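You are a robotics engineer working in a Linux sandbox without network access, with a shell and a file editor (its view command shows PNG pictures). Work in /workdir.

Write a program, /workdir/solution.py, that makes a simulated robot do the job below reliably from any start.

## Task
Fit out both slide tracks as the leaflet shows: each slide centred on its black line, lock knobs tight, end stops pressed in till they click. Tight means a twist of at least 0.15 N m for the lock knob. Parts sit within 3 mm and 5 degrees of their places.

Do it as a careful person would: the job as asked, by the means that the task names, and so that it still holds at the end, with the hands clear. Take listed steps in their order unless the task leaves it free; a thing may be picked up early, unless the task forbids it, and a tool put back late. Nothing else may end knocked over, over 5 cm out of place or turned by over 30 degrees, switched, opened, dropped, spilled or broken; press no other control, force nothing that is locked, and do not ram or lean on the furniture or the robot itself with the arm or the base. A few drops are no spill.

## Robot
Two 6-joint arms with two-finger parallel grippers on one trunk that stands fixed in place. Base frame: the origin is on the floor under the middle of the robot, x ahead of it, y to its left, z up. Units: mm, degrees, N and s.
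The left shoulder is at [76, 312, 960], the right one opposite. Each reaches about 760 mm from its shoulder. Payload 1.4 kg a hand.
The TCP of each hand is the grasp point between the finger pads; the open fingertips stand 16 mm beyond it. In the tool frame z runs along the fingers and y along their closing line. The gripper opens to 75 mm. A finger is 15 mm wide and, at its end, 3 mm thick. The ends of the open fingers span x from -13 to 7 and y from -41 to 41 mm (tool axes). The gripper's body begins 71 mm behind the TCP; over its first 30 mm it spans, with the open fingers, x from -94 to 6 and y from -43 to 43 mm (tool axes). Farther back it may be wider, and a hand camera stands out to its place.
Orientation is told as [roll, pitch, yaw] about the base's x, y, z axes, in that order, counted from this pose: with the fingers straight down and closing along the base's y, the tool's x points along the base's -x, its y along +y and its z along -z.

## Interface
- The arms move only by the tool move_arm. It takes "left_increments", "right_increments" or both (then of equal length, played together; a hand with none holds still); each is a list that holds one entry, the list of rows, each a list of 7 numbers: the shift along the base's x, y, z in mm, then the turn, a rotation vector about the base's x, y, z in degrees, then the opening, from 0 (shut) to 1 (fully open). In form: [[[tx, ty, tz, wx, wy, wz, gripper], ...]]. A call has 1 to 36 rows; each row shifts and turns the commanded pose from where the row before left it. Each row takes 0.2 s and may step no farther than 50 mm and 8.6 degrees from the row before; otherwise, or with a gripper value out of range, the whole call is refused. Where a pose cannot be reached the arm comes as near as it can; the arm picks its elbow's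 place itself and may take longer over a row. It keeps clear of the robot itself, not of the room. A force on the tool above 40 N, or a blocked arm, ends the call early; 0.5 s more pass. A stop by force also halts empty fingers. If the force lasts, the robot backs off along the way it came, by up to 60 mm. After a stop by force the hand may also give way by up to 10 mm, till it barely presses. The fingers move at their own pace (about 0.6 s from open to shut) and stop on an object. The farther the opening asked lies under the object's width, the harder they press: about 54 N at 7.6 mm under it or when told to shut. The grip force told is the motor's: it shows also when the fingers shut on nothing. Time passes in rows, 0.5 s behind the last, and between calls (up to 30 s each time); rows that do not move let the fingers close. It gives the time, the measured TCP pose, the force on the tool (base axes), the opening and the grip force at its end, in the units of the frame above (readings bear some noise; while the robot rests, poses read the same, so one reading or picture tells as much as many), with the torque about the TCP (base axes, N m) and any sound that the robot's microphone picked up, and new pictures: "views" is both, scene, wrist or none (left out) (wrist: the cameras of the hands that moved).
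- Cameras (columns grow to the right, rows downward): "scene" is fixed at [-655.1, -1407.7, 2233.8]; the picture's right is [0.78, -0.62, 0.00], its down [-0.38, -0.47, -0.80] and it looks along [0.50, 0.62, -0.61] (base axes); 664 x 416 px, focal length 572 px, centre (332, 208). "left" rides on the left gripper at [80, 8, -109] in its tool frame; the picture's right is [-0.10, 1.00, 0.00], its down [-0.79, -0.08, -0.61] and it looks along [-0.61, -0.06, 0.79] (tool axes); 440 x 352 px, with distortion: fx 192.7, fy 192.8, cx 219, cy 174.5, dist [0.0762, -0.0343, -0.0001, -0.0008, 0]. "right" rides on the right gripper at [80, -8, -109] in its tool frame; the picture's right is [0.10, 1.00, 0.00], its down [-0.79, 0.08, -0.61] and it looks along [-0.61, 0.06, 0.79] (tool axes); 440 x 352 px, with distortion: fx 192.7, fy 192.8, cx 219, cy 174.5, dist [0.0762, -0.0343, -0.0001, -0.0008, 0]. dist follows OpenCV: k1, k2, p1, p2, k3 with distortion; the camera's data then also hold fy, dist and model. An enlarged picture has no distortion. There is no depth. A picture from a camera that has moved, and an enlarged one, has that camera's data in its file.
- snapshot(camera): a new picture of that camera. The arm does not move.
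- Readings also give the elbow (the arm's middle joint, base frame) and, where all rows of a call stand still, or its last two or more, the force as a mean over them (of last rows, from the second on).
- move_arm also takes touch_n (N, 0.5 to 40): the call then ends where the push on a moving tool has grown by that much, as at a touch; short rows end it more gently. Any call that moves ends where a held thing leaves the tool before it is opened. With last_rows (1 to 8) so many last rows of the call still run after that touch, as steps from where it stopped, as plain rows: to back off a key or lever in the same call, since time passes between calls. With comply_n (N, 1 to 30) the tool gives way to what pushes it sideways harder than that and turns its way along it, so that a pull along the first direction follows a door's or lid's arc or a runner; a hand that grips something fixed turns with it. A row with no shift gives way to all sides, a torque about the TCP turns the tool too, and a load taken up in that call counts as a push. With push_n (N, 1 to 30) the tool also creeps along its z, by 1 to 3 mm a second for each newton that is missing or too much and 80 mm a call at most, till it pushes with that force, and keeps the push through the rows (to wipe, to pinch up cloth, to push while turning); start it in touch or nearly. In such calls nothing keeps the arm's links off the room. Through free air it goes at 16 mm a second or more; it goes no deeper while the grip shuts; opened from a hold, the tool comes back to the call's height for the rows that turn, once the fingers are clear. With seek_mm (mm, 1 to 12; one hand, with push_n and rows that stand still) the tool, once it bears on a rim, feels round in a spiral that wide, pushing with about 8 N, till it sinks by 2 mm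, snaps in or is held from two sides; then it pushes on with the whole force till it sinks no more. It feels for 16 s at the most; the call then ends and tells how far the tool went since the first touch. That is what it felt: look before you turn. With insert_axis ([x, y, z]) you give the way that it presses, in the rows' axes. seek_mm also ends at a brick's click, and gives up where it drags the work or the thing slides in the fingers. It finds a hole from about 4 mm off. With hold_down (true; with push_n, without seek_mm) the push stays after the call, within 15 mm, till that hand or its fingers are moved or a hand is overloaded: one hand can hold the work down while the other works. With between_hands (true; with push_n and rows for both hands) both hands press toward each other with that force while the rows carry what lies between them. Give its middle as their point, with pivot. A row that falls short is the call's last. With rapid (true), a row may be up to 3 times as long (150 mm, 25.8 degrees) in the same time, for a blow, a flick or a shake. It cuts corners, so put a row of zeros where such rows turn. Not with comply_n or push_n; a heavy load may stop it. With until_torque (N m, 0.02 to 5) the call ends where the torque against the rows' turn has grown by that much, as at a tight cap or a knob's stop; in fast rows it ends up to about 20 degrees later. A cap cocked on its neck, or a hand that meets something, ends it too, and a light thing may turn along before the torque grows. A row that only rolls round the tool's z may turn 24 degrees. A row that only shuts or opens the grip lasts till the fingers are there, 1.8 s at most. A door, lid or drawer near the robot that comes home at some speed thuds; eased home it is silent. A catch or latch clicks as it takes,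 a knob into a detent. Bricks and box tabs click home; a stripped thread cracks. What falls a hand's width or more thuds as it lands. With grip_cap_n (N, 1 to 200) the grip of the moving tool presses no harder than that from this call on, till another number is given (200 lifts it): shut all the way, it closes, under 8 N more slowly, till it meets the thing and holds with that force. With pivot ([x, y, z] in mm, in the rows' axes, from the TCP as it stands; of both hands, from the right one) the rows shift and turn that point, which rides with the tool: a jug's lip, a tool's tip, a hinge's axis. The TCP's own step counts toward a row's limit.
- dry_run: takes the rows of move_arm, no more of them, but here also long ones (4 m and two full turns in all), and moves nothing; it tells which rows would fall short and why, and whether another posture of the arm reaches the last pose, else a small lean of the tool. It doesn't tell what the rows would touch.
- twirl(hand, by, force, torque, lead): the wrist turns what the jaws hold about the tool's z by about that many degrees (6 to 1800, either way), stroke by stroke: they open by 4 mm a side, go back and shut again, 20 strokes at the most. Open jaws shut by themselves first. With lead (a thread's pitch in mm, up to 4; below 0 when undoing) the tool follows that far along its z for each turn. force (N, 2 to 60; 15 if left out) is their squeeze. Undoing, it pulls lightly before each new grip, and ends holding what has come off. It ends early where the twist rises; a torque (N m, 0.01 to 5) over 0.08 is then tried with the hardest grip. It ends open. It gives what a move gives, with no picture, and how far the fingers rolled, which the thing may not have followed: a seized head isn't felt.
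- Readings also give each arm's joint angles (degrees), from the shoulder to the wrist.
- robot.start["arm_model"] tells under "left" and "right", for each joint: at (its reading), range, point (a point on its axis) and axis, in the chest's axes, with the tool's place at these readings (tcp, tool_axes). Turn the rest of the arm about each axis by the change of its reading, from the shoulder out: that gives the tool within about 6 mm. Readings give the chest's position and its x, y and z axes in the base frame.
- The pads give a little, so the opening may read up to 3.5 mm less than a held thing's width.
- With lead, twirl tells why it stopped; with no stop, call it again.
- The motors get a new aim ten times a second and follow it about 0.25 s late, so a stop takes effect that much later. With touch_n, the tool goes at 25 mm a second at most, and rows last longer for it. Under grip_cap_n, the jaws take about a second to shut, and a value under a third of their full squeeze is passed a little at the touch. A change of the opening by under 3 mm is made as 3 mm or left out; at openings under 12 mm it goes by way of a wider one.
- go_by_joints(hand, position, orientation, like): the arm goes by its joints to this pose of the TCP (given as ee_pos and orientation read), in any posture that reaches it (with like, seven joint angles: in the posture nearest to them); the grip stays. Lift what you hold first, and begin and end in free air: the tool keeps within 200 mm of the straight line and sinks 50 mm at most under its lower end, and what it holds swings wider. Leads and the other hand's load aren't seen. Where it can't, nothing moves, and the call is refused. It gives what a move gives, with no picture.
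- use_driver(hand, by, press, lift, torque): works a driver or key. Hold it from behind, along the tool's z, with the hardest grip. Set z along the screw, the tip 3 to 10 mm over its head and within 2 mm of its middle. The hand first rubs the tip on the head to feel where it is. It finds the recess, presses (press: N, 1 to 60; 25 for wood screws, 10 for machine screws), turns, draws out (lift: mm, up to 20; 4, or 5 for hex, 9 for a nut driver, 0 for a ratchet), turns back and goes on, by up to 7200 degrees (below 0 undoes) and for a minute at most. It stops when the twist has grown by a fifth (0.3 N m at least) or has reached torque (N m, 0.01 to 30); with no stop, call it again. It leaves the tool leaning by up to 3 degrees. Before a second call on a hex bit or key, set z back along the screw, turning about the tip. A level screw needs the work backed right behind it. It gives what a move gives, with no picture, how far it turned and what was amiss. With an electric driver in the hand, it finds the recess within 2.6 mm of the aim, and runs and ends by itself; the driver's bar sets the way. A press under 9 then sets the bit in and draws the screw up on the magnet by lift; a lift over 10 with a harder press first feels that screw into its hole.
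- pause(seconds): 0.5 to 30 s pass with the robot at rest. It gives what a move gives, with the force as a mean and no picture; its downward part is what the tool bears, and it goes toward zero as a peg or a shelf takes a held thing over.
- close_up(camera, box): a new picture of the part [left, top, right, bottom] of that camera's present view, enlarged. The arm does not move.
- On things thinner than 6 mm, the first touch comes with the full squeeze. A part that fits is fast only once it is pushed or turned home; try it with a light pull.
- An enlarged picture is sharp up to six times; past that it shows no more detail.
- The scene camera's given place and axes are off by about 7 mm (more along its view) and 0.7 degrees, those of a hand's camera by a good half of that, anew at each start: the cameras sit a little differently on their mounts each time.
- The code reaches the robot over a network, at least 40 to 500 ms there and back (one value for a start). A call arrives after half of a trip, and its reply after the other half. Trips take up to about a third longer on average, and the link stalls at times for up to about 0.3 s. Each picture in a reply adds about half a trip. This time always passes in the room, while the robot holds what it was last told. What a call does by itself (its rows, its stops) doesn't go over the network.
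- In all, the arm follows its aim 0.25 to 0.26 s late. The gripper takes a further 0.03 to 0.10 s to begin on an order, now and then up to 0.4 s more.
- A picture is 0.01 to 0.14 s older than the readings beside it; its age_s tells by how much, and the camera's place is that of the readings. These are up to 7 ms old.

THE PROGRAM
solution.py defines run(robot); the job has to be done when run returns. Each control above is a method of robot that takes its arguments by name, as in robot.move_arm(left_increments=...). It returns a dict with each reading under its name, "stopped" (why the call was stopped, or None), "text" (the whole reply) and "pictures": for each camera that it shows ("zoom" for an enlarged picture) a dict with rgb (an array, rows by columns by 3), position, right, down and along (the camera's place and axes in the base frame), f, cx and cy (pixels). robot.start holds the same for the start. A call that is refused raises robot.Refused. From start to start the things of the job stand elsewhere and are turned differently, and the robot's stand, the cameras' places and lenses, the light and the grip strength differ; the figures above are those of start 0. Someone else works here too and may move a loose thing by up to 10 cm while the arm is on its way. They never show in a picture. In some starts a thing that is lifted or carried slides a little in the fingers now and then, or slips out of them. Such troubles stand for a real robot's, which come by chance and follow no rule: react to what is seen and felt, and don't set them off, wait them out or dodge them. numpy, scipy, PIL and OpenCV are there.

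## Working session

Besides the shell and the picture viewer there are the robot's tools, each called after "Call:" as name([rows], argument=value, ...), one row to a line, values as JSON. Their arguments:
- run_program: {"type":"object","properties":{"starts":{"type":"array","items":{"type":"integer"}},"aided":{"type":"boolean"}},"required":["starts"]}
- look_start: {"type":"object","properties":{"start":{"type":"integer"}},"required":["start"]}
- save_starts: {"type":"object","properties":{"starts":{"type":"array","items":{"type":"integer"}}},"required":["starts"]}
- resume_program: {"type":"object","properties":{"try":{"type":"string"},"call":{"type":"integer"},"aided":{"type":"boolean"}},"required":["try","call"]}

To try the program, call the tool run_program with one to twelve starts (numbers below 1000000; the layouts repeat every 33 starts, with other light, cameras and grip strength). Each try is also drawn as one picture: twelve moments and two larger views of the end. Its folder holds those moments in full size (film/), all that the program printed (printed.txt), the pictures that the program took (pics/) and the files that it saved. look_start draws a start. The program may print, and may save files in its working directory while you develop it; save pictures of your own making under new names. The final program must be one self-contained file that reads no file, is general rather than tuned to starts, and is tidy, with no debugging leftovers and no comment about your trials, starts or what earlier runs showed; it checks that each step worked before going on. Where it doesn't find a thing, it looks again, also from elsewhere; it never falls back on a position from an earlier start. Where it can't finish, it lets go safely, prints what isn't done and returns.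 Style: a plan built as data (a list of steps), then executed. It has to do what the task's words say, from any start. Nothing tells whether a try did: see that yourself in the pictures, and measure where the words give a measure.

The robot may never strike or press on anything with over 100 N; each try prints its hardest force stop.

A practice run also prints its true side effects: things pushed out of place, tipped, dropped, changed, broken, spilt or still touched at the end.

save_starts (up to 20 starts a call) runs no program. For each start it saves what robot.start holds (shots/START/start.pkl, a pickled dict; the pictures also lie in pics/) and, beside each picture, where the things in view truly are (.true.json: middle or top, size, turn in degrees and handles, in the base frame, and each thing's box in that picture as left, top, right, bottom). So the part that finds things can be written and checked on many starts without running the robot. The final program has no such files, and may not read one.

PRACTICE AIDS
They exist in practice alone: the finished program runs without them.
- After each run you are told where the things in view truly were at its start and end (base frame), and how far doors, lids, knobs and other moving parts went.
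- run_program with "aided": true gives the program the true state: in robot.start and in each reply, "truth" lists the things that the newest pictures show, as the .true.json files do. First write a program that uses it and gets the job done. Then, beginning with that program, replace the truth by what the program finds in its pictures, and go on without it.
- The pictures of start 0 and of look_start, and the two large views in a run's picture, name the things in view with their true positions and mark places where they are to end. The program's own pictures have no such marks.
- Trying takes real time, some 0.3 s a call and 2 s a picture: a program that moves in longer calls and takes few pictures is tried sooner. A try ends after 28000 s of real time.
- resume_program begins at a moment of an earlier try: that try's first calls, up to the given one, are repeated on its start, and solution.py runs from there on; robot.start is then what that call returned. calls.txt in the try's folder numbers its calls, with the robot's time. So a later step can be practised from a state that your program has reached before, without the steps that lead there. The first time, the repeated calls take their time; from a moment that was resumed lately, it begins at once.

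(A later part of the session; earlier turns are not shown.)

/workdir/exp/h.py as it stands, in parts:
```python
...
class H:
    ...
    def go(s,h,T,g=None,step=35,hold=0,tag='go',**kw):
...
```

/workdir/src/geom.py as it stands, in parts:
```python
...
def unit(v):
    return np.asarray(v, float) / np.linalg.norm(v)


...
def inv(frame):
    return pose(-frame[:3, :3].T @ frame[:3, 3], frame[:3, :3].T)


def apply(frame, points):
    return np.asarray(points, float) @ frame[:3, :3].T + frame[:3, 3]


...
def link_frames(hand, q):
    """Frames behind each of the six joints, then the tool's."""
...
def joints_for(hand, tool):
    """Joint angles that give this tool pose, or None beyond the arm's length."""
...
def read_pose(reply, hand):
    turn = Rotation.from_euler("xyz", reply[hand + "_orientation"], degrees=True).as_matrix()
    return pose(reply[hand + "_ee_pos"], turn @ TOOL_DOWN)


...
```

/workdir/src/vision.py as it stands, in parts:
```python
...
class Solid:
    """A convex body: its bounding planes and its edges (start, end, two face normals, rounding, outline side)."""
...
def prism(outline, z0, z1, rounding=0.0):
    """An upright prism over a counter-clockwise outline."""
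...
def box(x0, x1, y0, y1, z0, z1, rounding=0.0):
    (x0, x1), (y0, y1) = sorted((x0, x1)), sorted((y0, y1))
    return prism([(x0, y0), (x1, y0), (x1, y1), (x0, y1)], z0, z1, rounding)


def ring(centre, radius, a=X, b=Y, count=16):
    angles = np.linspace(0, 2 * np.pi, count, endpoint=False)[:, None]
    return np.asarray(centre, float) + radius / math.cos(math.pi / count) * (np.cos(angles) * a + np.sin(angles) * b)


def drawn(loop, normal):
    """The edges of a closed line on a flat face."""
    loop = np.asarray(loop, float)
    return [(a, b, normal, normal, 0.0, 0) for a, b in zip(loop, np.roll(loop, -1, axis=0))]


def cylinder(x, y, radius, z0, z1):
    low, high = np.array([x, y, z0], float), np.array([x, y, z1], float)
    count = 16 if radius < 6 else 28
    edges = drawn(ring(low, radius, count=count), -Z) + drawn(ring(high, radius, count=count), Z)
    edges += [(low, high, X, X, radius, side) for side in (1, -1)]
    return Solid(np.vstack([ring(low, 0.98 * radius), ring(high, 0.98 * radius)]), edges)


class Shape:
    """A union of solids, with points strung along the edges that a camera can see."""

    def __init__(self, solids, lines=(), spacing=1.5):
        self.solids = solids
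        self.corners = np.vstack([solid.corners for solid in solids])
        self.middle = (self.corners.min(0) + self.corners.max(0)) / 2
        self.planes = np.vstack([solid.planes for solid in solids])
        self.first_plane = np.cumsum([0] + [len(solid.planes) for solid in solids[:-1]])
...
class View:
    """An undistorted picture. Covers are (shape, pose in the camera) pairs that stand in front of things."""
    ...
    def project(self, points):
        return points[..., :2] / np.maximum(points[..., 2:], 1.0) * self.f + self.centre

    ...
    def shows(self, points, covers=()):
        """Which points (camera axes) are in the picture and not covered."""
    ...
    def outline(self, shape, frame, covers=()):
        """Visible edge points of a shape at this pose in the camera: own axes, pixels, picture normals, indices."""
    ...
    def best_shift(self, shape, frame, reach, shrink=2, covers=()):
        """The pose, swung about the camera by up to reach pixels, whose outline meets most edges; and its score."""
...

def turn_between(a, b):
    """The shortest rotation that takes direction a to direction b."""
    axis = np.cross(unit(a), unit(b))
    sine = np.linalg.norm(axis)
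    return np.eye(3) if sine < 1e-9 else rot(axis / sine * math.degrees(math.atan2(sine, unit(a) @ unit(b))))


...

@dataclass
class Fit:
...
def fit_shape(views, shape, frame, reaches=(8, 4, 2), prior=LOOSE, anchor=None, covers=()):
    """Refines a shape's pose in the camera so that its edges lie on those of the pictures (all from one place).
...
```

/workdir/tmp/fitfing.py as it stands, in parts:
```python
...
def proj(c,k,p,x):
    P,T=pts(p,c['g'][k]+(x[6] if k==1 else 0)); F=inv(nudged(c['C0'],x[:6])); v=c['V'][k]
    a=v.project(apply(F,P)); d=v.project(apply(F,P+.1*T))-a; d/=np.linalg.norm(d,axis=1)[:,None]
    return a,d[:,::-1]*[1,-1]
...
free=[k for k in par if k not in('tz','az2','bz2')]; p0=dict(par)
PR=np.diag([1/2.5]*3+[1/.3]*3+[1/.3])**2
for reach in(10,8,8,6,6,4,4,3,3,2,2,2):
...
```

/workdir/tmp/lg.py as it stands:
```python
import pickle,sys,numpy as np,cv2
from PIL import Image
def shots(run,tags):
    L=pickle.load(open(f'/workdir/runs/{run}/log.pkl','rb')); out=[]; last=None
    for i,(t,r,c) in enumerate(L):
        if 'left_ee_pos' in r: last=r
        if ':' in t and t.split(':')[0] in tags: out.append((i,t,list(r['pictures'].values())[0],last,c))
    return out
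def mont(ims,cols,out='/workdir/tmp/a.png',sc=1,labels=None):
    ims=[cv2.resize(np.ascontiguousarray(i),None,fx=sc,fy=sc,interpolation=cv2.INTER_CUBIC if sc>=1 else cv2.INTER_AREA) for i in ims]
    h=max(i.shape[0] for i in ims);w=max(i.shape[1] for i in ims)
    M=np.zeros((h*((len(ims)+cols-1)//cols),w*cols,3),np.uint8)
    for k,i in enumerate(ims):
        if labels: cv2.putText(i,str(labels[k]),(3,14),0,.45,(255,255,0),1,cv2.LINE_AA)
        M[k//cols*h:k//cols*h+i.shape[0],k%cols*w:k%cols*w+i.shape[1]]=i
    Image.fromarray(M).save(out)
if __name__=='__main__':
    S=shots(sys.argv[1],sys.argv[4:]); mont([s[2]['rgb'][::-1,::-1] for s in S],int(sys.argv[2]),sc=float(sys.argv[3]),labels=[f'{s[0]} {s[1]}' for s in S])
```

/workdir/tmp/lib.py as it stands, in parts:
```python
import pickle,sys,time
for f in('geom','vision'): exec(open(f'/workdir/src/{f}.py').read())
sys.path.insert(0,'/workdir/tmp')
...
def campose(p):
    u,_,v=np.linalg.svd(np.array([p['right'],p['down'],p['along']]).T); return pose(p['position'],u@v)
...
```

View /workdir/tmp/a.png

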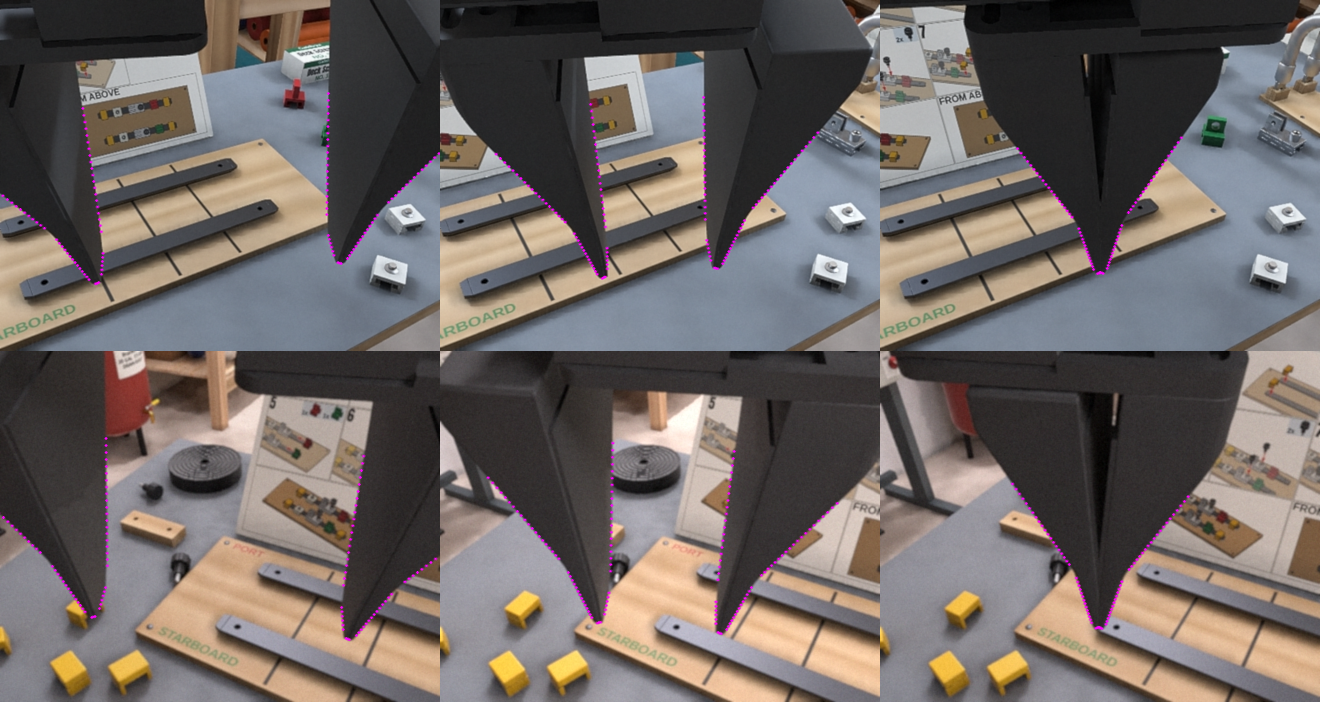

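```bash
cd /workdir; sed -i 's/(x\[6\] if k==1 else 0)/(x[6]-1.8 if k==2 else 0)/; s/+\[1\/.3\])\*\*2/+[1\/1.])**2/' tmp/fitfing.py; python tmp/fitfing.py | awk 'NR==1||NR>1{print}' ; python - <<'E'
exec(open('/workdir/tmp/lib.py').read())
par,M=pickle.load(open('/workdir/tmp/fing.pkl','rb'))
for h in('left','right'):
    a=np.array([m[2][:3,3] for m in M if m[1]==h]); print(h,a.mean(0),a.std(0))
E
```

```text
{'ax0': '5.97±0.56', 'ay0': '2.59±0.04', 'ax1': '6.14±0.55', 'ay1': '7.46±0.04', 'az1': '-12.00±0.21', 'ax2': '6.36±0.55', 'ay2': '21.09±0.11', 'az2': '-45.00', 'bx0': '5.32±0.57', 'by0': '0.17±0.05', 'bx1': '-7.12±0.60', 'by1': '-0.23±0.05', 'bz1': '14.52±0.30', 'bx2': '-38.39±0.63', 'by2': '1.19±0.06', 'bz2': '-22.00', 'tz': '16.00'}
0 l [-1.88  0.29 -6.79 -0.09 -0.17 -0.22 -0.28] 0.19 0.8
0 r [ 0.96  0.33  8.63 -0.04 -0.35 -0.12 -0.26] 0.23 0.76
1 l [ 2.23  2.67  3.34 -0.11  0.04 -0.42 -0.27] 0.21 0.76
1 r [ 2.73 -1.71 -0.03 -0.13  0.48  0.01 -0.28] 0.23 0.76
2 l [-0.02 -0.75 -3.29 -0.19  0.36  0.18 -0.31] 0.22 0.8
2 r [-1.43  0.41  0.01  0.13 -0.2   0.5  -0.23] 0.19 0.78
3 l [-5.17  0.94  3.01  0.09 -0.12  0.34 -0.27] 0.22 0.78
3 r [ 0.9  -0.05  1.35 -0.09 -0.46 -0.22 -0.24] 0.19 0.78
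4 l [ 5.78  0.37  0.97 -0.2  -0.37  0.42 -0.31] 0.22 0.77
4 r [-0.8  -0.6   4.21 -0.08 -0.22  0.08 -0.22] 0.2 0.79
5 l [ 0.32  3.51 -5.1  -0.34 -0.46 -0.01 -0.24] 0.21 0.79
5 r [ 1.15 -0.34 -7.36 -0.07  0.15 -0.46 -0.24] 0.21 0.82
6 l [ 2.65  0.4  -1.65  0.39 -0.23 -0.39 -0.16] 0.24 0.76
6 r [-0.56  1.8   4.37 -0.03 -0.1  -0.04 -0.26] 0.21 0.78
7 l [-3.07  1.23 -2.41  0.46 -0.12  0.05 -0.39] 0.22 0.78
7 r [-1.96 -1.13 -1.26 -0.02  0.21  0.25 -0.28] 0.22 0.74
8 l [ 2.49  3.85 -0.42  0.12  0.48 -0.19 -0.29] 0.22 0.78
8 r [-1.64  2.12 -6.48 -0.12 -0.    0.17 -0.24] 0.18 0.8
9 l [-3.43 -1.17 -8.16 -0.18 -0.07 -0.05 -0.32] 0.23 0.8
9 r [-2.08 -1.16 -0.51  0.11  0.08 -0.17 -0.25] 0.22 0.77
left [  80.46    7.74 -111.01] [3.09 2.91 2.73]
right [  79.78   -7.99 -109.89] [2.9  1.5  3.64]
```

```bash
cd /workdir; mkdir -p old; cp src/geom.py old/geom1.py; cp src/vision.py old/vision1.py; sed -i "s#for f in('geom','vision'): exec(open(f'/workdir/src/{f}.py').read())#for f in('geom1','vision1'): exec(open(f'/workdir/old/{f}.py').read())#" tmp/lib.py
cat > tmp/t.py <<'E'
exec(open('/workdir/tmp/lib.py').read())
ims=[]
for s,box in((4,(60,20,380,330)),(8,(200,60,520,370)),(2,(230,100,550,410)),(1,(60,80,380,390))):
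    x=shots(f'007_start{s}',['park'])[0]; v=View(x[2]); C=inv(campose(x[2])); sc=2.2
    im=cv2.resize(np.clip((v.rgb/255.)**.6*255,0,255).astype(np.uint8),None,fx=sc,fy=sc,interpolation=cv2.INTER_CUBIC)
    def line(P,c=(255,0,255)):
        p=((v.project(apply(C,P))+.5)*sc).astype(np.int32); cv2.polylines(im,[p],True,c,1,cv2.LINE_AA)
    for z in(960,900): line([[-100,-400,z],[130,-400,z],[130,400,z],[-100,400,z]])
    for h in('left','right'):
        T=read_pose(x[3],h); F=link_frames(h,joints_for(h,T))
        line([f[:3,3] for f in F]+[f[:3,3] for f in F][::-1],(0,255,255))
        line(apply(T,[[-94,-43,-71],[6,-43,-71],[6,43,-71],[-94,43,-71]]),(255,255,0))
        line(apply(T,[[80,0,-109],[-44,0,-109]]),(255,0,0))
    ims.append(im[int(box[1]*sc):int(box[3]*sc),int(box[0]*sc):int(box[2]*sc)])
mont(ims,2)
L=pickle.load(open('runs/006_start2/log.pkl','rb')); print(sorted({t for t,_,_ in L if ':' in t}))
E
python tmp/t.py
```

```text
['other:left', 'own:left', 'own:right']
```

View /workdir/tmp/a.png

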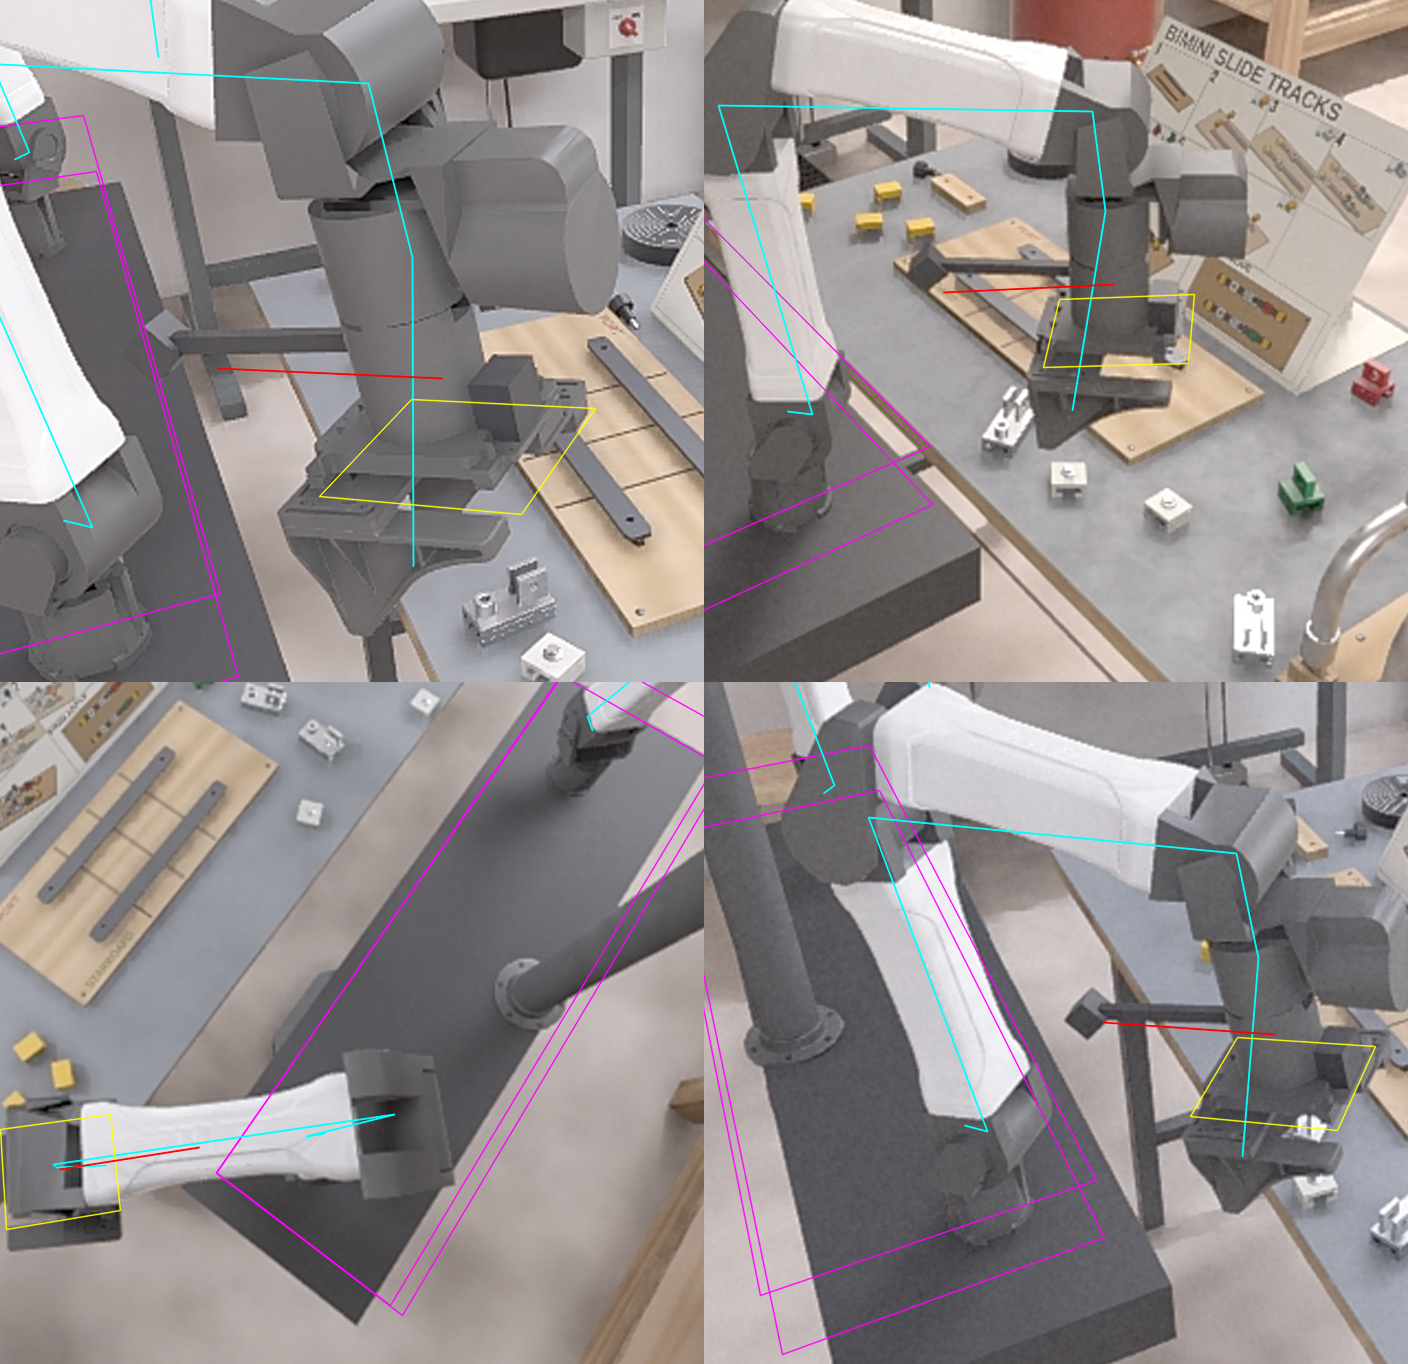

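```bash
cd /workdir; cat > tmp/t.py <<'E'
exec(open('/workdir/tmp/lib.py').read())
def ray(s,px):
    p=shots(f'007_start{s}',['park'])[0][2]; C=campose(p); return C[:3,3],unit(C[:3,:3]@View(p).ray(px))
def tri(R):
    A=sum(np.eye(3)-np.outer(d,d) for o,d in R); return np.linalg.solve(A,sum((np.eye(3)-np.outer(d,d))@o for o,d in R))
def atz(r,z): return r[0]+r[1]*(z-r[0][2])/r[1][2]
for z in(893,):
    print(atz(ray(8,(325.5,309)),z),atz(ray(1,(272.3,353.6)),z),atz(ray(2,(392,391)),z),atz(ray(2,(312,330)),z))
for z in (833,843,853): print(atz(ray(1,(274,377.3)),z),atz(ray(8,(325.3,333)),z))
import json,glob
B={}
for s in range(20):
    T={}
    for f in glob.glob(f'shots/{s}/pics/*.true.json')+glob.glob(f'shots/{s}/*.true.json'):
        d=json.load(open(f)); d=d if isinstance(d,list) else d.get('things',d)
        for t in d: T[(t['name'],tuple(t['centre']))]=t
    if s<10:
        for _,r,_ in pickle.load(open(f'runs/007_start{s}/log.pkl','rb')):
            for t in r.get('truth',[]): T[(t['name'],tuple(t['centre']))]=t
    B[s]=list(T.values())
pickle.dump(B,open('tmp/truth.pkl','wb'))
for s in B:
    hb=[t for t in B[s] if t['name']=='hood bow']; 
    b=None if not hb else (hb[0]['centre'][0]+20,max(t['centre'][1] for t in hb)+529)
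    print(s,b,len([t for t in B[s] if t['name'] in('snap slide','hinge car','eye slide','lock knob','end stop')]),[(t['name'][:9],np.round(np.array(t['centre'])-[*(b or (0,0)),752]).tolist(),t['size'],t['yaw']) for t in B[s] if t['name'] not in('snap slide','hinge car','eye slide','lock knob','end stop','hood bow','thumb nut','teak pad')][:3])
print({t['name'] for s in B for t in B[s]})
E
python tmp/t.py
```

```text
[ 138.6  -455.99  893.  ] [ 160.27 -458.99  893.  ] [-82.07 435.4  893.  ] [151.86 437.23 893.  ]
[ 159.88 -457.85  833.  ] [ 138.98 -454.16  833.  ]
[ 157.43 -465.36  843.  ] [ 133.86 -461.86  843.  ]
[ 154.98 -472.86  853.  ] [ 128.74 -469.55  853.  ]
0 (560.0, 0.0) 12 []
1 (560.0, -50.0) 12 [('slide tra', [219.0, 11.0, 121.0], [420.0, 193.0, 265.0], -89.0)]
2 (510.0, 100.0) 12 []
3 (510.0, -100.0) 12 [('slide tra', [214.0, 15.0, 121.0], [420.0, 193.0, 265.0], -89.0), ('webbing r', [240.0, 350.0, 1.0], [120.0, 120.0, 25.0], 180.0)]
4 (510.0, -100.0) 12 [('webbing r', [240.0, 350.0, 1.0], [120.0, 120.0, 25.0], 180.0), ('slide tra', [237.0, 0.0, 121.0], [420.0, 193.0, 265.0], -90.0)]
5 (460.0, -150.0) 12 [('slide tra', [212.0, 3.0, 121.0], [420.0, 193.0, 265.0], -92.0), ('webbing r', [240.0, 350.0, 1.0], [120.0, 120.0, 25.0], 180.0)]
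6 (510.0, 0.0) 12 [('slide tra', [229.0, 43.0, 121.0], [420.0, 193.0, 265.0], -92.0)]
7 (510.0, 100.0) 12 []
8 (510.0, -100.0) 12 [('slide tra', [225.0, -36.0, 121.0], [420.0, 193.0, 265.0], -91.0), ('webbing r', [240.0, 350.0, 1.0], [120.0, 120.0, 25.0], 180.0)]
9 (510.0, 100.0) 12 [('slide tra', [237.0, 0.0, 121.0], [420.0, 193.0, 265.0], -90.0)]
10 (510.0, 100.0) 12 []
11 (510.0, 0.0) 12 []
12 (460.0, -50.0) 12 [('slide tra', [224.0, 39.0, 121.0], [420.0, 193.0, 265.0], -94.0)]
13 None 12 [('slide tra', [682.0, 28.0, 121.0], [420.0, 193.0, 265.0], -87.0)]
14 (460.0, 100.0) 12 []
15 (460.0, 0.0) 12 [('slide tra', [239.0, 22.0, 121.0], [420.0, 193.0, 265.0], -90.0), ('webbing r', [240.0, 350.0, 1.0], [120.0, 120.0, 25.0], 180.0)]
16 (510.0, -100.0) 12 []
17 (460.0, 0.0) 12 []
18 None 12 [('slide tra', [729.0, -80.0, 121.0], [420.0, 193.0, 265.0], -92.0)]
19 (410.0, -200.0) 12 [('slide tra', [221.0, -43.0, 121.0], [420.0, 193.0, 265.0], -95.0)]
{'thumb nut', 'eye slide', 'webbing roll', 'slide track leaflet', 'teak pad', 'hinge car', 'lock knob', 'snap slide', 'end stop', 'hood bow'}
```

```bash
cd /workdir; cat > src/a_geom.py <<'E'
"""Fits out two slide tracks with end stops, slides and lock knobs, as the leaflet shows.

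All places are in the board's frame: origin in the middle of its top, y along the tracks toward the lettering,
z up. Each arm learns its own errors from pictures of the board, and every part is located in the hand's camera
before it is gripped, while it is held and after it is let go. Units: mm, degrees, N.
"""
import itertools
import math
from dataclasses import dataclass, field

import cv2
import numpy as np
from scipy.spatial import ConvexHull
from scipy.spatial.transform import Rotation


# ---------------------------------------------------------------- frames and the arm's kinematics

X, Y, Z = np.eye(3)
inv = np.linalg.inv
norm = np.linalg.norm


def unit(vector):
    return np.asarray(vector, float) / norm(vector)


def rot(vector):
    return cv2.Rodrigues(np.radians(np.asarray(vector, float)))[0]


def rotvec(matrix):
    return Rotation.from_matrix(matrix[:3, :3]).as_rotvec(degrees=True)


def pose(position=(0, 0, 0), rotation=None):
    frame = np.eye(4)
    frame[:3, 3] = position
    if rotation is not None:
        frame[:3, :3] = rotation
    return frame


def turn(axis, degrees):
    """Frames turned about the x, y or z axis (0, 1, 2)."""
    angle = np.radians(degrees)
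    frames = np.tile(np.eye(4), np.shape(angle) + (1, 1))
    a, b = (axis + 1) % 3, (axis + 2) % 3
    frames[..., a, a] = frames[..., b, b] = np.cos(angle)
    frames[..., b, a] = np.sin(angle)
    frames[..., a, b] = -np.sin(angle)
    return frames


def apply(frame, points):
    points = np.asarray(points, float)
    shift = frame[..., None, :3, 3] if points.ndim > 1 else frame[..., :3, 3]
    return points @ frame[..., :3, :3].swapaxes(-1, -2) + shift


def nudged(frame, step):
    """The frame shifted and turned in its own axes."""
    return frame @ pose(step[:3], rot(step[3:]))


def offset(frame, other):
    """The step, in the frame's axes, that takes it to the other one."""
    change = inv(frame) @ other
    return np.concatenate([change[:3, 3], rotvec(change)])


def difference(frame, other):
    """The shift and the turn, in the outer axes, that take a frame to the other one."""
    return np.concatenate([other[:3, 3] - frame[:3, 3], rotvec(other[:3, :3] @ frame[:3, :3].T)])


def turn_between(a, b):
    """The shortest rotation that takes direction a to direction b."""
    axis = np.cross(unit(a), unit(b))
    sine = norm(axis)
    return np.eye(3) if sine < 1e-9 else rot(axis / sine * math.degrees(math.atan2(sine, unit(a) @ unit(b))))


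def heading(vector):
    return math.degrees(math.atan2(vector[1], vector[0]))


TOOL_DOWN = turn(1, 180.0)
SHOULDER = {"left": pose([60, 300, 960]), "right": pose([60, -300, 960])}
SHOULDER_OUT, UPPER_ARM, FOREARM, ELBOW_BEND, WRIST = 20.0, 264.0, 252.2, 13.76, 73.4
WRIST_IN_TOOL = np.array([-44.0, 0.0, -166.9])
LINKS = [(2, pose(), 0.0), (1, pose(X * SHOULDER_OUT), 0.0), (1, pose(Z * UPPER_ARM), -ELBOW_BEND),
         (1, pose(Z * FOREARM), ELBOW_BEND), (0, pose(Z * WRIST), 0.0), (2, pose(), 0.0)]
JOINT_LOW = np.array([-148.0, -88.0, 2.0, -88.0, -88.0, -118.0])
JOINT_HIGH = np.array([148.0, 118.0, 175.0, 88.0, 88.0, 118.0])


def link_frames(joints):
    """The frames behind the six joints and then the tool's, in the shoulder's frame."""
    frames = [pose()]
    for k, (axis, shift, bend) in enumerate(LINKS):
        frames.append(frames[-1] @ shift @ turn(axis, joints[..., k] + bend))
    return frames[1:] + [frames[-1] @ pose(-WRIST_IN_TOOL)]


def joints_for(tool):
    """The joint angles for tool poses in the shoulder's frame; not a number beyond the arm's length."""
    x, y, z = np.moveaxis(apply(tool, WRIST_IN_TOOL), -1, 0)
    swing = np.arctan2(y, x)
    local = turn(2, -np.degrees(swing)) @ tool
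    pitch = np.arctan2(local[..., 0, 2], local[..., 2, 2]) % (2 * np.pi)
    side = -np.arcsin(np.clip(local[..., 1, 2], -1, 1))
    roll = np.arctan2(local[..., 1, 0], local[..., 1, 1])
    out, up = np.hypot(x, y) - SHOULDER_OUT - WRIST * np.sin(pitch), z - WRIST * np.cos(pitch)
    cosine = (out ** 2 + up ** 2 - UPPER_ARM ** 2 - FOREARM ** 2) / (2 * UPPER_ARM * FOREARM)
    bend = np.arccos(np.where(np.abs(cosine) <= 1, cosine, np.nan))
    shoulder = np.arctan2(out, up) - np.arctan2(FOREARM * np.sin(bend), UPPER_ARM + FOREARM * cosine)
    elbow = bend + math.radians(ELBOW_BEND)
    return np.degrees(np.stack([swing, shoulder, elbow, pitch - shoulder - elbow, side, roll], axis=-1))


def tool_jacobian(joints):
    """Shift and turn of the tool, in the shoulder's axes, for one degree of each joint."""
    frames = link_frames(joints)
    axes = np.array([frame[:3, axis] for frame, (axis, _, _) in zip(frames, LINKS)])
    levers = frames[-1][:3, 3] - np.array([frame[:3, 3] for frame in frames[:-1]])
    return np.hstack([np.radians(np.cross(axes, levers)), axes]).T
E
python - <<'E'
import re
s=open('/workdir/old/vision1.py').read()
s=s.replace('np.linalg.norm(','norm(')
a=s.index('def turn_between'); b=s.index('@dataclass')
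s=s[:a]+s[b:]
open('/workdir/src/b_vision.py','w').write(s)
E
rm src/geom.py src/vision.py
cat > tmp/lib2.py <<'E'
import pickle,sys,time,glob,os
for _f in sorted(glob.glob('/workdir/src/[a-z]_*.py')): exec(compile(open(_f).read(),_f,'exec'))
sys.path.insert(0,'/workdir/tmp')
from lg import shots,mont
np.set_printoptions(precision=2,suppress=True,linewidth=200)
def campose(p):
    u,_,v=np.linalg.svd(np.array([p['right'],p['down'],p['along']]).T); return pose(p['position'],u@v)
def draw(view,items,sc=1):
    im=cv2.resize(view.rgb,None,fx=sc,fy=sc,interpolation=cv2.INTER_CUBIC)
    for k,(sh,fr) in enumerate(items):
        for p in view.outline(sh,fr)[1]:
            cv2.circle(im,tuple(int(round(x*16)) for x in (p+.5)*sc-.5),12,[(255,0,255),(0,255,255),(255,0,0),(0,255,0)][k%4],-1,cv2.LINE_AA,4)
    return im
E
cat > tmp/t.py <<'E'
exec(open('/workdir/tmp/lib2.py').read())
q=np.array([[10,20,80,70,10,30.],[-30,50,60,10,-20,-100]]); T=link_frames(q)[-1]; print(joints_for(T),joints_for(T[0]))
t=time.time()
for i in range(1000): link_frames(q[0])
print(time.time()-t)
J=tool_jacobian(q[0]); print(np.abs(J-np.array([difference(T[0],link_frames(q[0]+.001*e)[-1])/.001 for e in np.eye(6)]).T).max())
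E
python tmp/t.py
```

```text
[[  10.   20.   80.   70.   10.   30.]
 [ -30.   50.   60.   10.  -20. -100.]] [10. 20. 80. 70. 10. 30.]
0.18205547332763672
5.514771362480353e-05
```

```bash
cd /workdir; cat > src/c_models.py <<'E'


# ---------------------------------------------------------------- the things on the bench

BENCH = -12.0
TRACK_X, TRACK_TOP, TRACK_END, STOP_Y = 48.0, 12.0, 150.0, 128.0
SIDES = (1, -1)


def board_shape():
    solids, lines = [box(-95, 95, -230, 230, BENCH, 0)], []
    for x in (TRACK_X, -TRACK_X):
        solids += [box(x - 12, x + 12, -141.5, 141.5, 7, TRACK_TOP), plain(box(x - 5, x + 5, -141.5, 141.5, 0, 7))]
        for s in SIDES:
            nose = [(x + s * 12, s * 141.5), (x + s * 9, s * TRACK_END), (x - s * 9, s * TRACK_END), (x - s * 12, s * 141.5)]
            solids.append(prism(nose, 7, TRACK_TOP))
            lines += drawn(ring((x, s * STOP_Y, TRACK_TOP), 3.5, count=12), Z)
    for y in (-75, 0, 75):
        lines += drawn([(-91, y - 2, 0), (91, y - 2, 0), (91, y + 2, 0), (-91, y + 2, 0)], Z)
    return Shape(solids, lines, spacing=3.5)


def runner(length):
    """The C-shaped body that every slide has."""
    return [box(-length, length, -17, 17, 12.8, 18, 0.5)] + [
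        solid for s in SIDES for solid in (box(-length, length, s * 12.45, s * 17, 6.2, 12.8, 0.5),
                                           box(-length, length, s * 6.5, s * 17, 0, 6.2, 0.5))]


BOARD = board_shape()
SNAP = Shape(runner(16) + [cylinder(0, 0, 4, 21.8, 25), plain(cylinder(0, 0, 5, 18, 21.8))],
             drawn(ring((0, 0, 18.3), 8.1), Z))
EYE = Shape(runner(16) + [box(-14, 14, -5, 5, 18, 40, 0.5)],
            [edge for s in SIDES for edge in drawn(ring((0, s * 5, 29), 6.7, X, Z), s * Y)])
CAR = Shape(runner(31) + [box(-29.2, -5.4, s * 4.6, s * 9.5, 18, 44.3, 0.5) for s in SIDES] + [cylinder(18.6, 0, 7.6, 18, 31.5)],
            [edge for s in SIDES for edge in drawn(ring((-17.5, s * 9.5, 33.7), 3.5, X, Z), s * Y)]
            + drawn(ring((18.6, 0, 31.5), 4.3), Z))
STOP = Shape([box(-12, 12, -17, 17, 12.3, 23.2, 2)] + [box(-12, 12, s * 12.6, s * 17, 0, 12.3, 0.7) for s in SIDES])
KNOB = Shape([cylinder(0, 0, 12.8, 28, 42), cylinder(0, 0, 6, 11.5, 28), cylinder(0, 0, 3, 0, 11.5)])
E
python - <<'E'
s=open('/workdir/src/b_vision.py').read()
s=s.replace('''class Shape:''','''def plain(solid):
    """The solid without edges: it only hides what is behind it."""
    return Solid(solid.corners, [])


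class Shape:''')
open('/workdir/src/b_vision.py','w').write(s)
E
cat > tmp/fb3.py <<'E'
exec(open('/workdir/tmp/lib2.py').read())
BP={0:(560,0),1:(560,-50),2:(510,100),3:(510,-100),4:(510,-100),5:(460,-150),6:(510,0),7:(510,100),8:(510,-100),9:(510,100)}
def find_board(v,C):
    seeds=[]
    for x,y,yaw in itertools.product((380,470,560),range(-240,241,80),(-7,0,7)):
        f,sc=v.best_shift(BOARD,inv(C)@pose([x,y,752],rot(Z*yaw)),28,3)
        n=v.shows(apply(f,BOARD.points[::8])).mean()
        seeds.append((sc*n**.5,f))
    seeds.sort(key=lambda s:-s[0])
    fits=[fit_shape([v],BOARD,f,(10,8,6,4,3,2)) for _,f in seeds[:5]]
    return max(fits,key=lambda f:f.score*f.count),[round(f.score,2) for f in fits]
out={}
for s in range(10):
    for x in shots(f'007_start{s}',['first','survey']):
        t=time.time(); v=View(x[2]); C=campose(x[2]); f,a=find_board(v,C); W=C@f.frame
        out[s,x[0]]=f
        print(s,x[1],round(f.score,2),f.count,a,(W[:3,3]-[*BP[s],752]).round(),rotvec(W).round(1),round(time.time()-t,1))
pickle.dump({k:(f.frame,f.score,f.count,f.information) for k,f in out.items()},open('tmp/fb3.pkl','wb'))
E
python tmp/fb3.py > tmp/o.txt; awk '{$5=$6=$7=$8=$9="";print}' tmp/o.txt | head -48; tail -32 tmp/o.txt | awk '{printf "%s/%s ",$3,$4}'
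```

```text
0 first:left 0.76 1315      [15. 18. -4.] [ 1.4 -1.2 2.2] 1.5
0 survey:left 0.88 1124      [20. 21. -7.] [ 1.9 -0.9 2.6] 1.3
0 survey:left 0.82 1320      [ 14. 22. -22.] [2.5 0.4 2.3] 1.4
0 survey:left 0.81 1251      [ 11. 27. -28.] [2.5 1.6 2.4] 1.4
0 first:right 0.74 1315      [ -1. -14. 5.] [-0.3 -0.2 -1.5] 1.5
0 survey:right 0.9 1059      [ 3. -7. 4.] [-0.6 -0.3 -1.7] 1.3
0 survey:right 0.87 1285      [ -1. -11. -2.] [-1.1 0.7 -1.6] 1.3
0 survey:right 0.87 1178      [ -3. -15. -4.] [-1. 1.7 -1.7] 1.4
1 first:left 0.62 1312      [ 4. -43. 48.] [-5. -3.8 -1.2] 1.4
1 survey:left 0.83 753      [ 20. -22. 29.] [-1.9 -5.6 -0.4] 1.2
1 survey:left 0.8 1162      [18. 3. 16.] [ 1.4 -6. -0.4] 1.3
1 survey:left 0.79 1132      [ 25. 15. -22.] [ 3. -5.1 -2. ] 1.4
1 first:right 0.77 1299      [-4. -8. -9.] [-1.6 1.3 1.4] 1.4
1 survey:right 0.87 1138      [-14. -11. -9.] [-1.2 2.4 1. ] 1.3
1 survey:right 0.89 1308      [-16. -1. -7.] [-0.5 1.9 1.1] 1.4
1 survey:right 0.85 1200      [-22. 1. 1.] [-0.3 2.7 0.9] 1.3
2 first:left 0.8 1299      [-16. -16. -11.] [-3.9 2.3 2.2] 1.3
2 survey:left 0.63 1106      [ 6. -17. -8.] [-3.1 10.7 3.6] 1.3
2 survey:left 0.84 1310      [ 17. -12. 15.] [-3.6 -1. 2.8] 1.4
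2 survey:left 0.79 1265      [30. 2. 22.] [-2. -2. 3.] 1.6
2 first:right 0.71 1374      [16. 13. 17.] [ 1.3 -2.8 -1.9] 1.5
2 survey:right 0.84 635      [29. 3. 12.] [ 0.4 -3.2 -2. ] 1.3
2 survey:right 0.85 1004      [ 23. -10. 2.] [-1.4 -2.6 -1.6] 1.3
2 survey:right 0.72 886      [ 40. 21. -50.] [1.1 5.6 0.9] 1.4
3 first:left 0.68 1368      [15. -5. 20.] [-2.8 -1.7 2. ] 1.6
3 survey:left 0.82 619      [31. -0. 5.] [ 0.2 -5.1 3.6] 1.3
3 survey:left 0.86 979      [27. 15. 8.] [ 0.4 -2.4 2.4] 1.4
3 survey:left 0.8 870      [31. 29. -8.] [ 2.1 -2.2 2.7] 1.4
3 first:right 0.57 1299      [ 21. -7. -45.] [ 1.6 6. -0.5] 1.5
3 survey:right 0.76 1163      [ 3. -13. -4.] [-1.2 0.5 -2.9] 1.6
3 survey:right 0.76 1350      [ -4. -10. -9.] [-1. 2.3 -2.6] 1.4
3 survey:right 0.72 1282      [-3. -9. -7.] [-0.6 3.6 -2.8] 1.4
4 first:left 0.63 1368      [ 9. -28. 12.] [ 0.1 -3.7 -1.6] 1.5
4 survey:left 0.84 536      [ 6. -8. 1.] [ 1.2 -2.8 -1.6] 1.3
4 survey:left 0.75 858      [-13. 15. 4.] [ 1.5 0.3 -2.9] 1.4
4 survey:left 0.69 719      [ -2. -31. -63.] [-1.5 4.8 -6.1] 1.3
4 first:right 0.8 1299      [-16. 3. -6.] [ 1.8 2. -1.6] 1.6
4 survey:right 0.89 1067      [-3. 9. 3.] [ 2.3 0.8 -1.8] 1.4
4 survey:right 0.86 1325      [ 4. 6. 11.] [ 1.8 0.2 -1.9] 1.6
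4 survey:right 0.81 1270      [12. -0. 17.] [ 1.1 -0.3 -2.1] 1.5
5 first:left 0.66 1374      [ 10. -10. 14.] [ 0.3 -1.4 0.6] 1.5
5 survey:left 0.32 1187      [139. 216. 47.] [ 1.5 -11.7 1.7] 1.3
5 survey:left 0.91 687      [ 11. 12. -20.] [ 2. -1.9 -0.1] 1.4
5 survey:left 0.38 1240      [ 4. 263. -25.] [ 1.3 -0.1 -1.2] 1.4
5 first:right 0.86 1305      [13. -2. 3.] [ 0.7 -2.1 -3.6] 1.4
5 survey:right 0.9 1114      [24. -8. 1.] [-0.4 -3.1 -3.7] 1.4
5 survey:right 0.93 1323      [ 22. -19. -9.] [-2.2 -1.3 -3.4] 1.5
5 survey:right 0.87 1363      [ 20. -32. -18.] [-3.4 -0. -3.5] 1.3
0.75/1315 0.66/814 0.71/1123 0.8/1010 0.77/1311 0.83/912 0.89/1251 0.87/1208 0.76/1299 0.6/1105 0.8/1280 0.78/1277 0.72/1368 0.86/560 0.76/938 0.85/772 0.61/1368 0.88/494 0.82/808 0.71/595 0.7/1305 0.57/1120 0.8/1353 0.77/1319 0.77/1299 0.84/1093 0.69/1245 0.77/1218 0.77/1368 0.76/487 0.77/846 0.6/834 
```

```bash
cd /workdir; cat > tmp/fl.py <<'E'
exec(open('/workdir/tmp/lib2.py').read())
F=pickle.load(open('tmp/fb3.pkl','rb'))
LF={1:(219,11,-89),3:(214,15,-89),4:(237,0,-90),5:(212,3,-92),6:(229,43,-92),8:(225,-36,-91),9:(237,0,-90)}
ims=[]
for s,k in((5,-2),(4,-2),(6,-1),(8,-3)):
    x=shots(f'007_start{s}',['first','survey'])[k]; v=View(x[2]); B=F[s,x[0]][0]; sc=1.8
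    im=cv2.resize(v.rgb,None,fx=sc,fy=sc,interpolation=cv2.INTER_CUBIC)
    def line(P,c=(255,0,255),W=np.eye(4)):
        P=apply(B@W,P)
        if P[:,2].min()<10: return
        cv2.polylines(im,[((v.project(P)+.5)*sc).astype(np.int32)],True,c,1,cv2.LINE_AA)
    L=pose([*LF[s][:2],-12],rot(Z*(LF[s][2]+90)))
    line([[-96,-210,0],[37,-210,265],[37,210,265],[-96,210,0]],W=L); line([[-96,-210,0],[96,-210,0],[96,210,0],[-96,210,0]],W=L)
    line([[-180,-620,-12],[140,-620,-12],[140,-505,-12],[-180,-505,-12]],(0,255,255))
    line([[-164,-529,0],[-164,-529,172],[124,-529,172],[124,-529,0]],(255,255,0))
    for z in(-12,28): line([[210,-510,z],[310,-510,z],[310,-410,z],[210,-410,z]],(255,0,0))
    line([[-250,-700,-12],[350,-700,-12],[350,400,-12],[-250,400,-12]],(0,255,0))
    ims.append(im[::-1,::-1])
mont(ims,2)
ims=[]
for s,k in((5,-2),(0,-2),(6,-1),(0,2),(3,2),(8,0)):
    x=shots(f'007_start{s}',['first','survey'])[k]; v=View(x[2]); B=F[s,x[0]][0]
    ys=np.arange(100,-750,-2.) if k<0 else np.arange(650,-200,-2.)
    g=np.stack(np.meshgrid(np.arange(420,-340,-2.),ys,[-12.],indexing='ij'),-1)[:,:,0]
    im=cv2.remap(v.rgb,v.project(apply(B,g.reshape(-1,3))).reshape(*g.shape[:2],2).astype(np.float32),None,cv2.INTER_LINEAR)
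    m=(g[...,0]%100==0)&(g[...,1]%10==0)|(g[...,1]%100==0)&(g[...,0]%10==0); im[m]=(255,0,255); im[(abs(g[...,0])<3)&(abs(g[...,1])<3)]=(255,0,0); ims.append(im)
mont(ims,3,out='tmp/b.png',sc=1.2)
E
python tmp/fl.py
```

```text
(no output)
```

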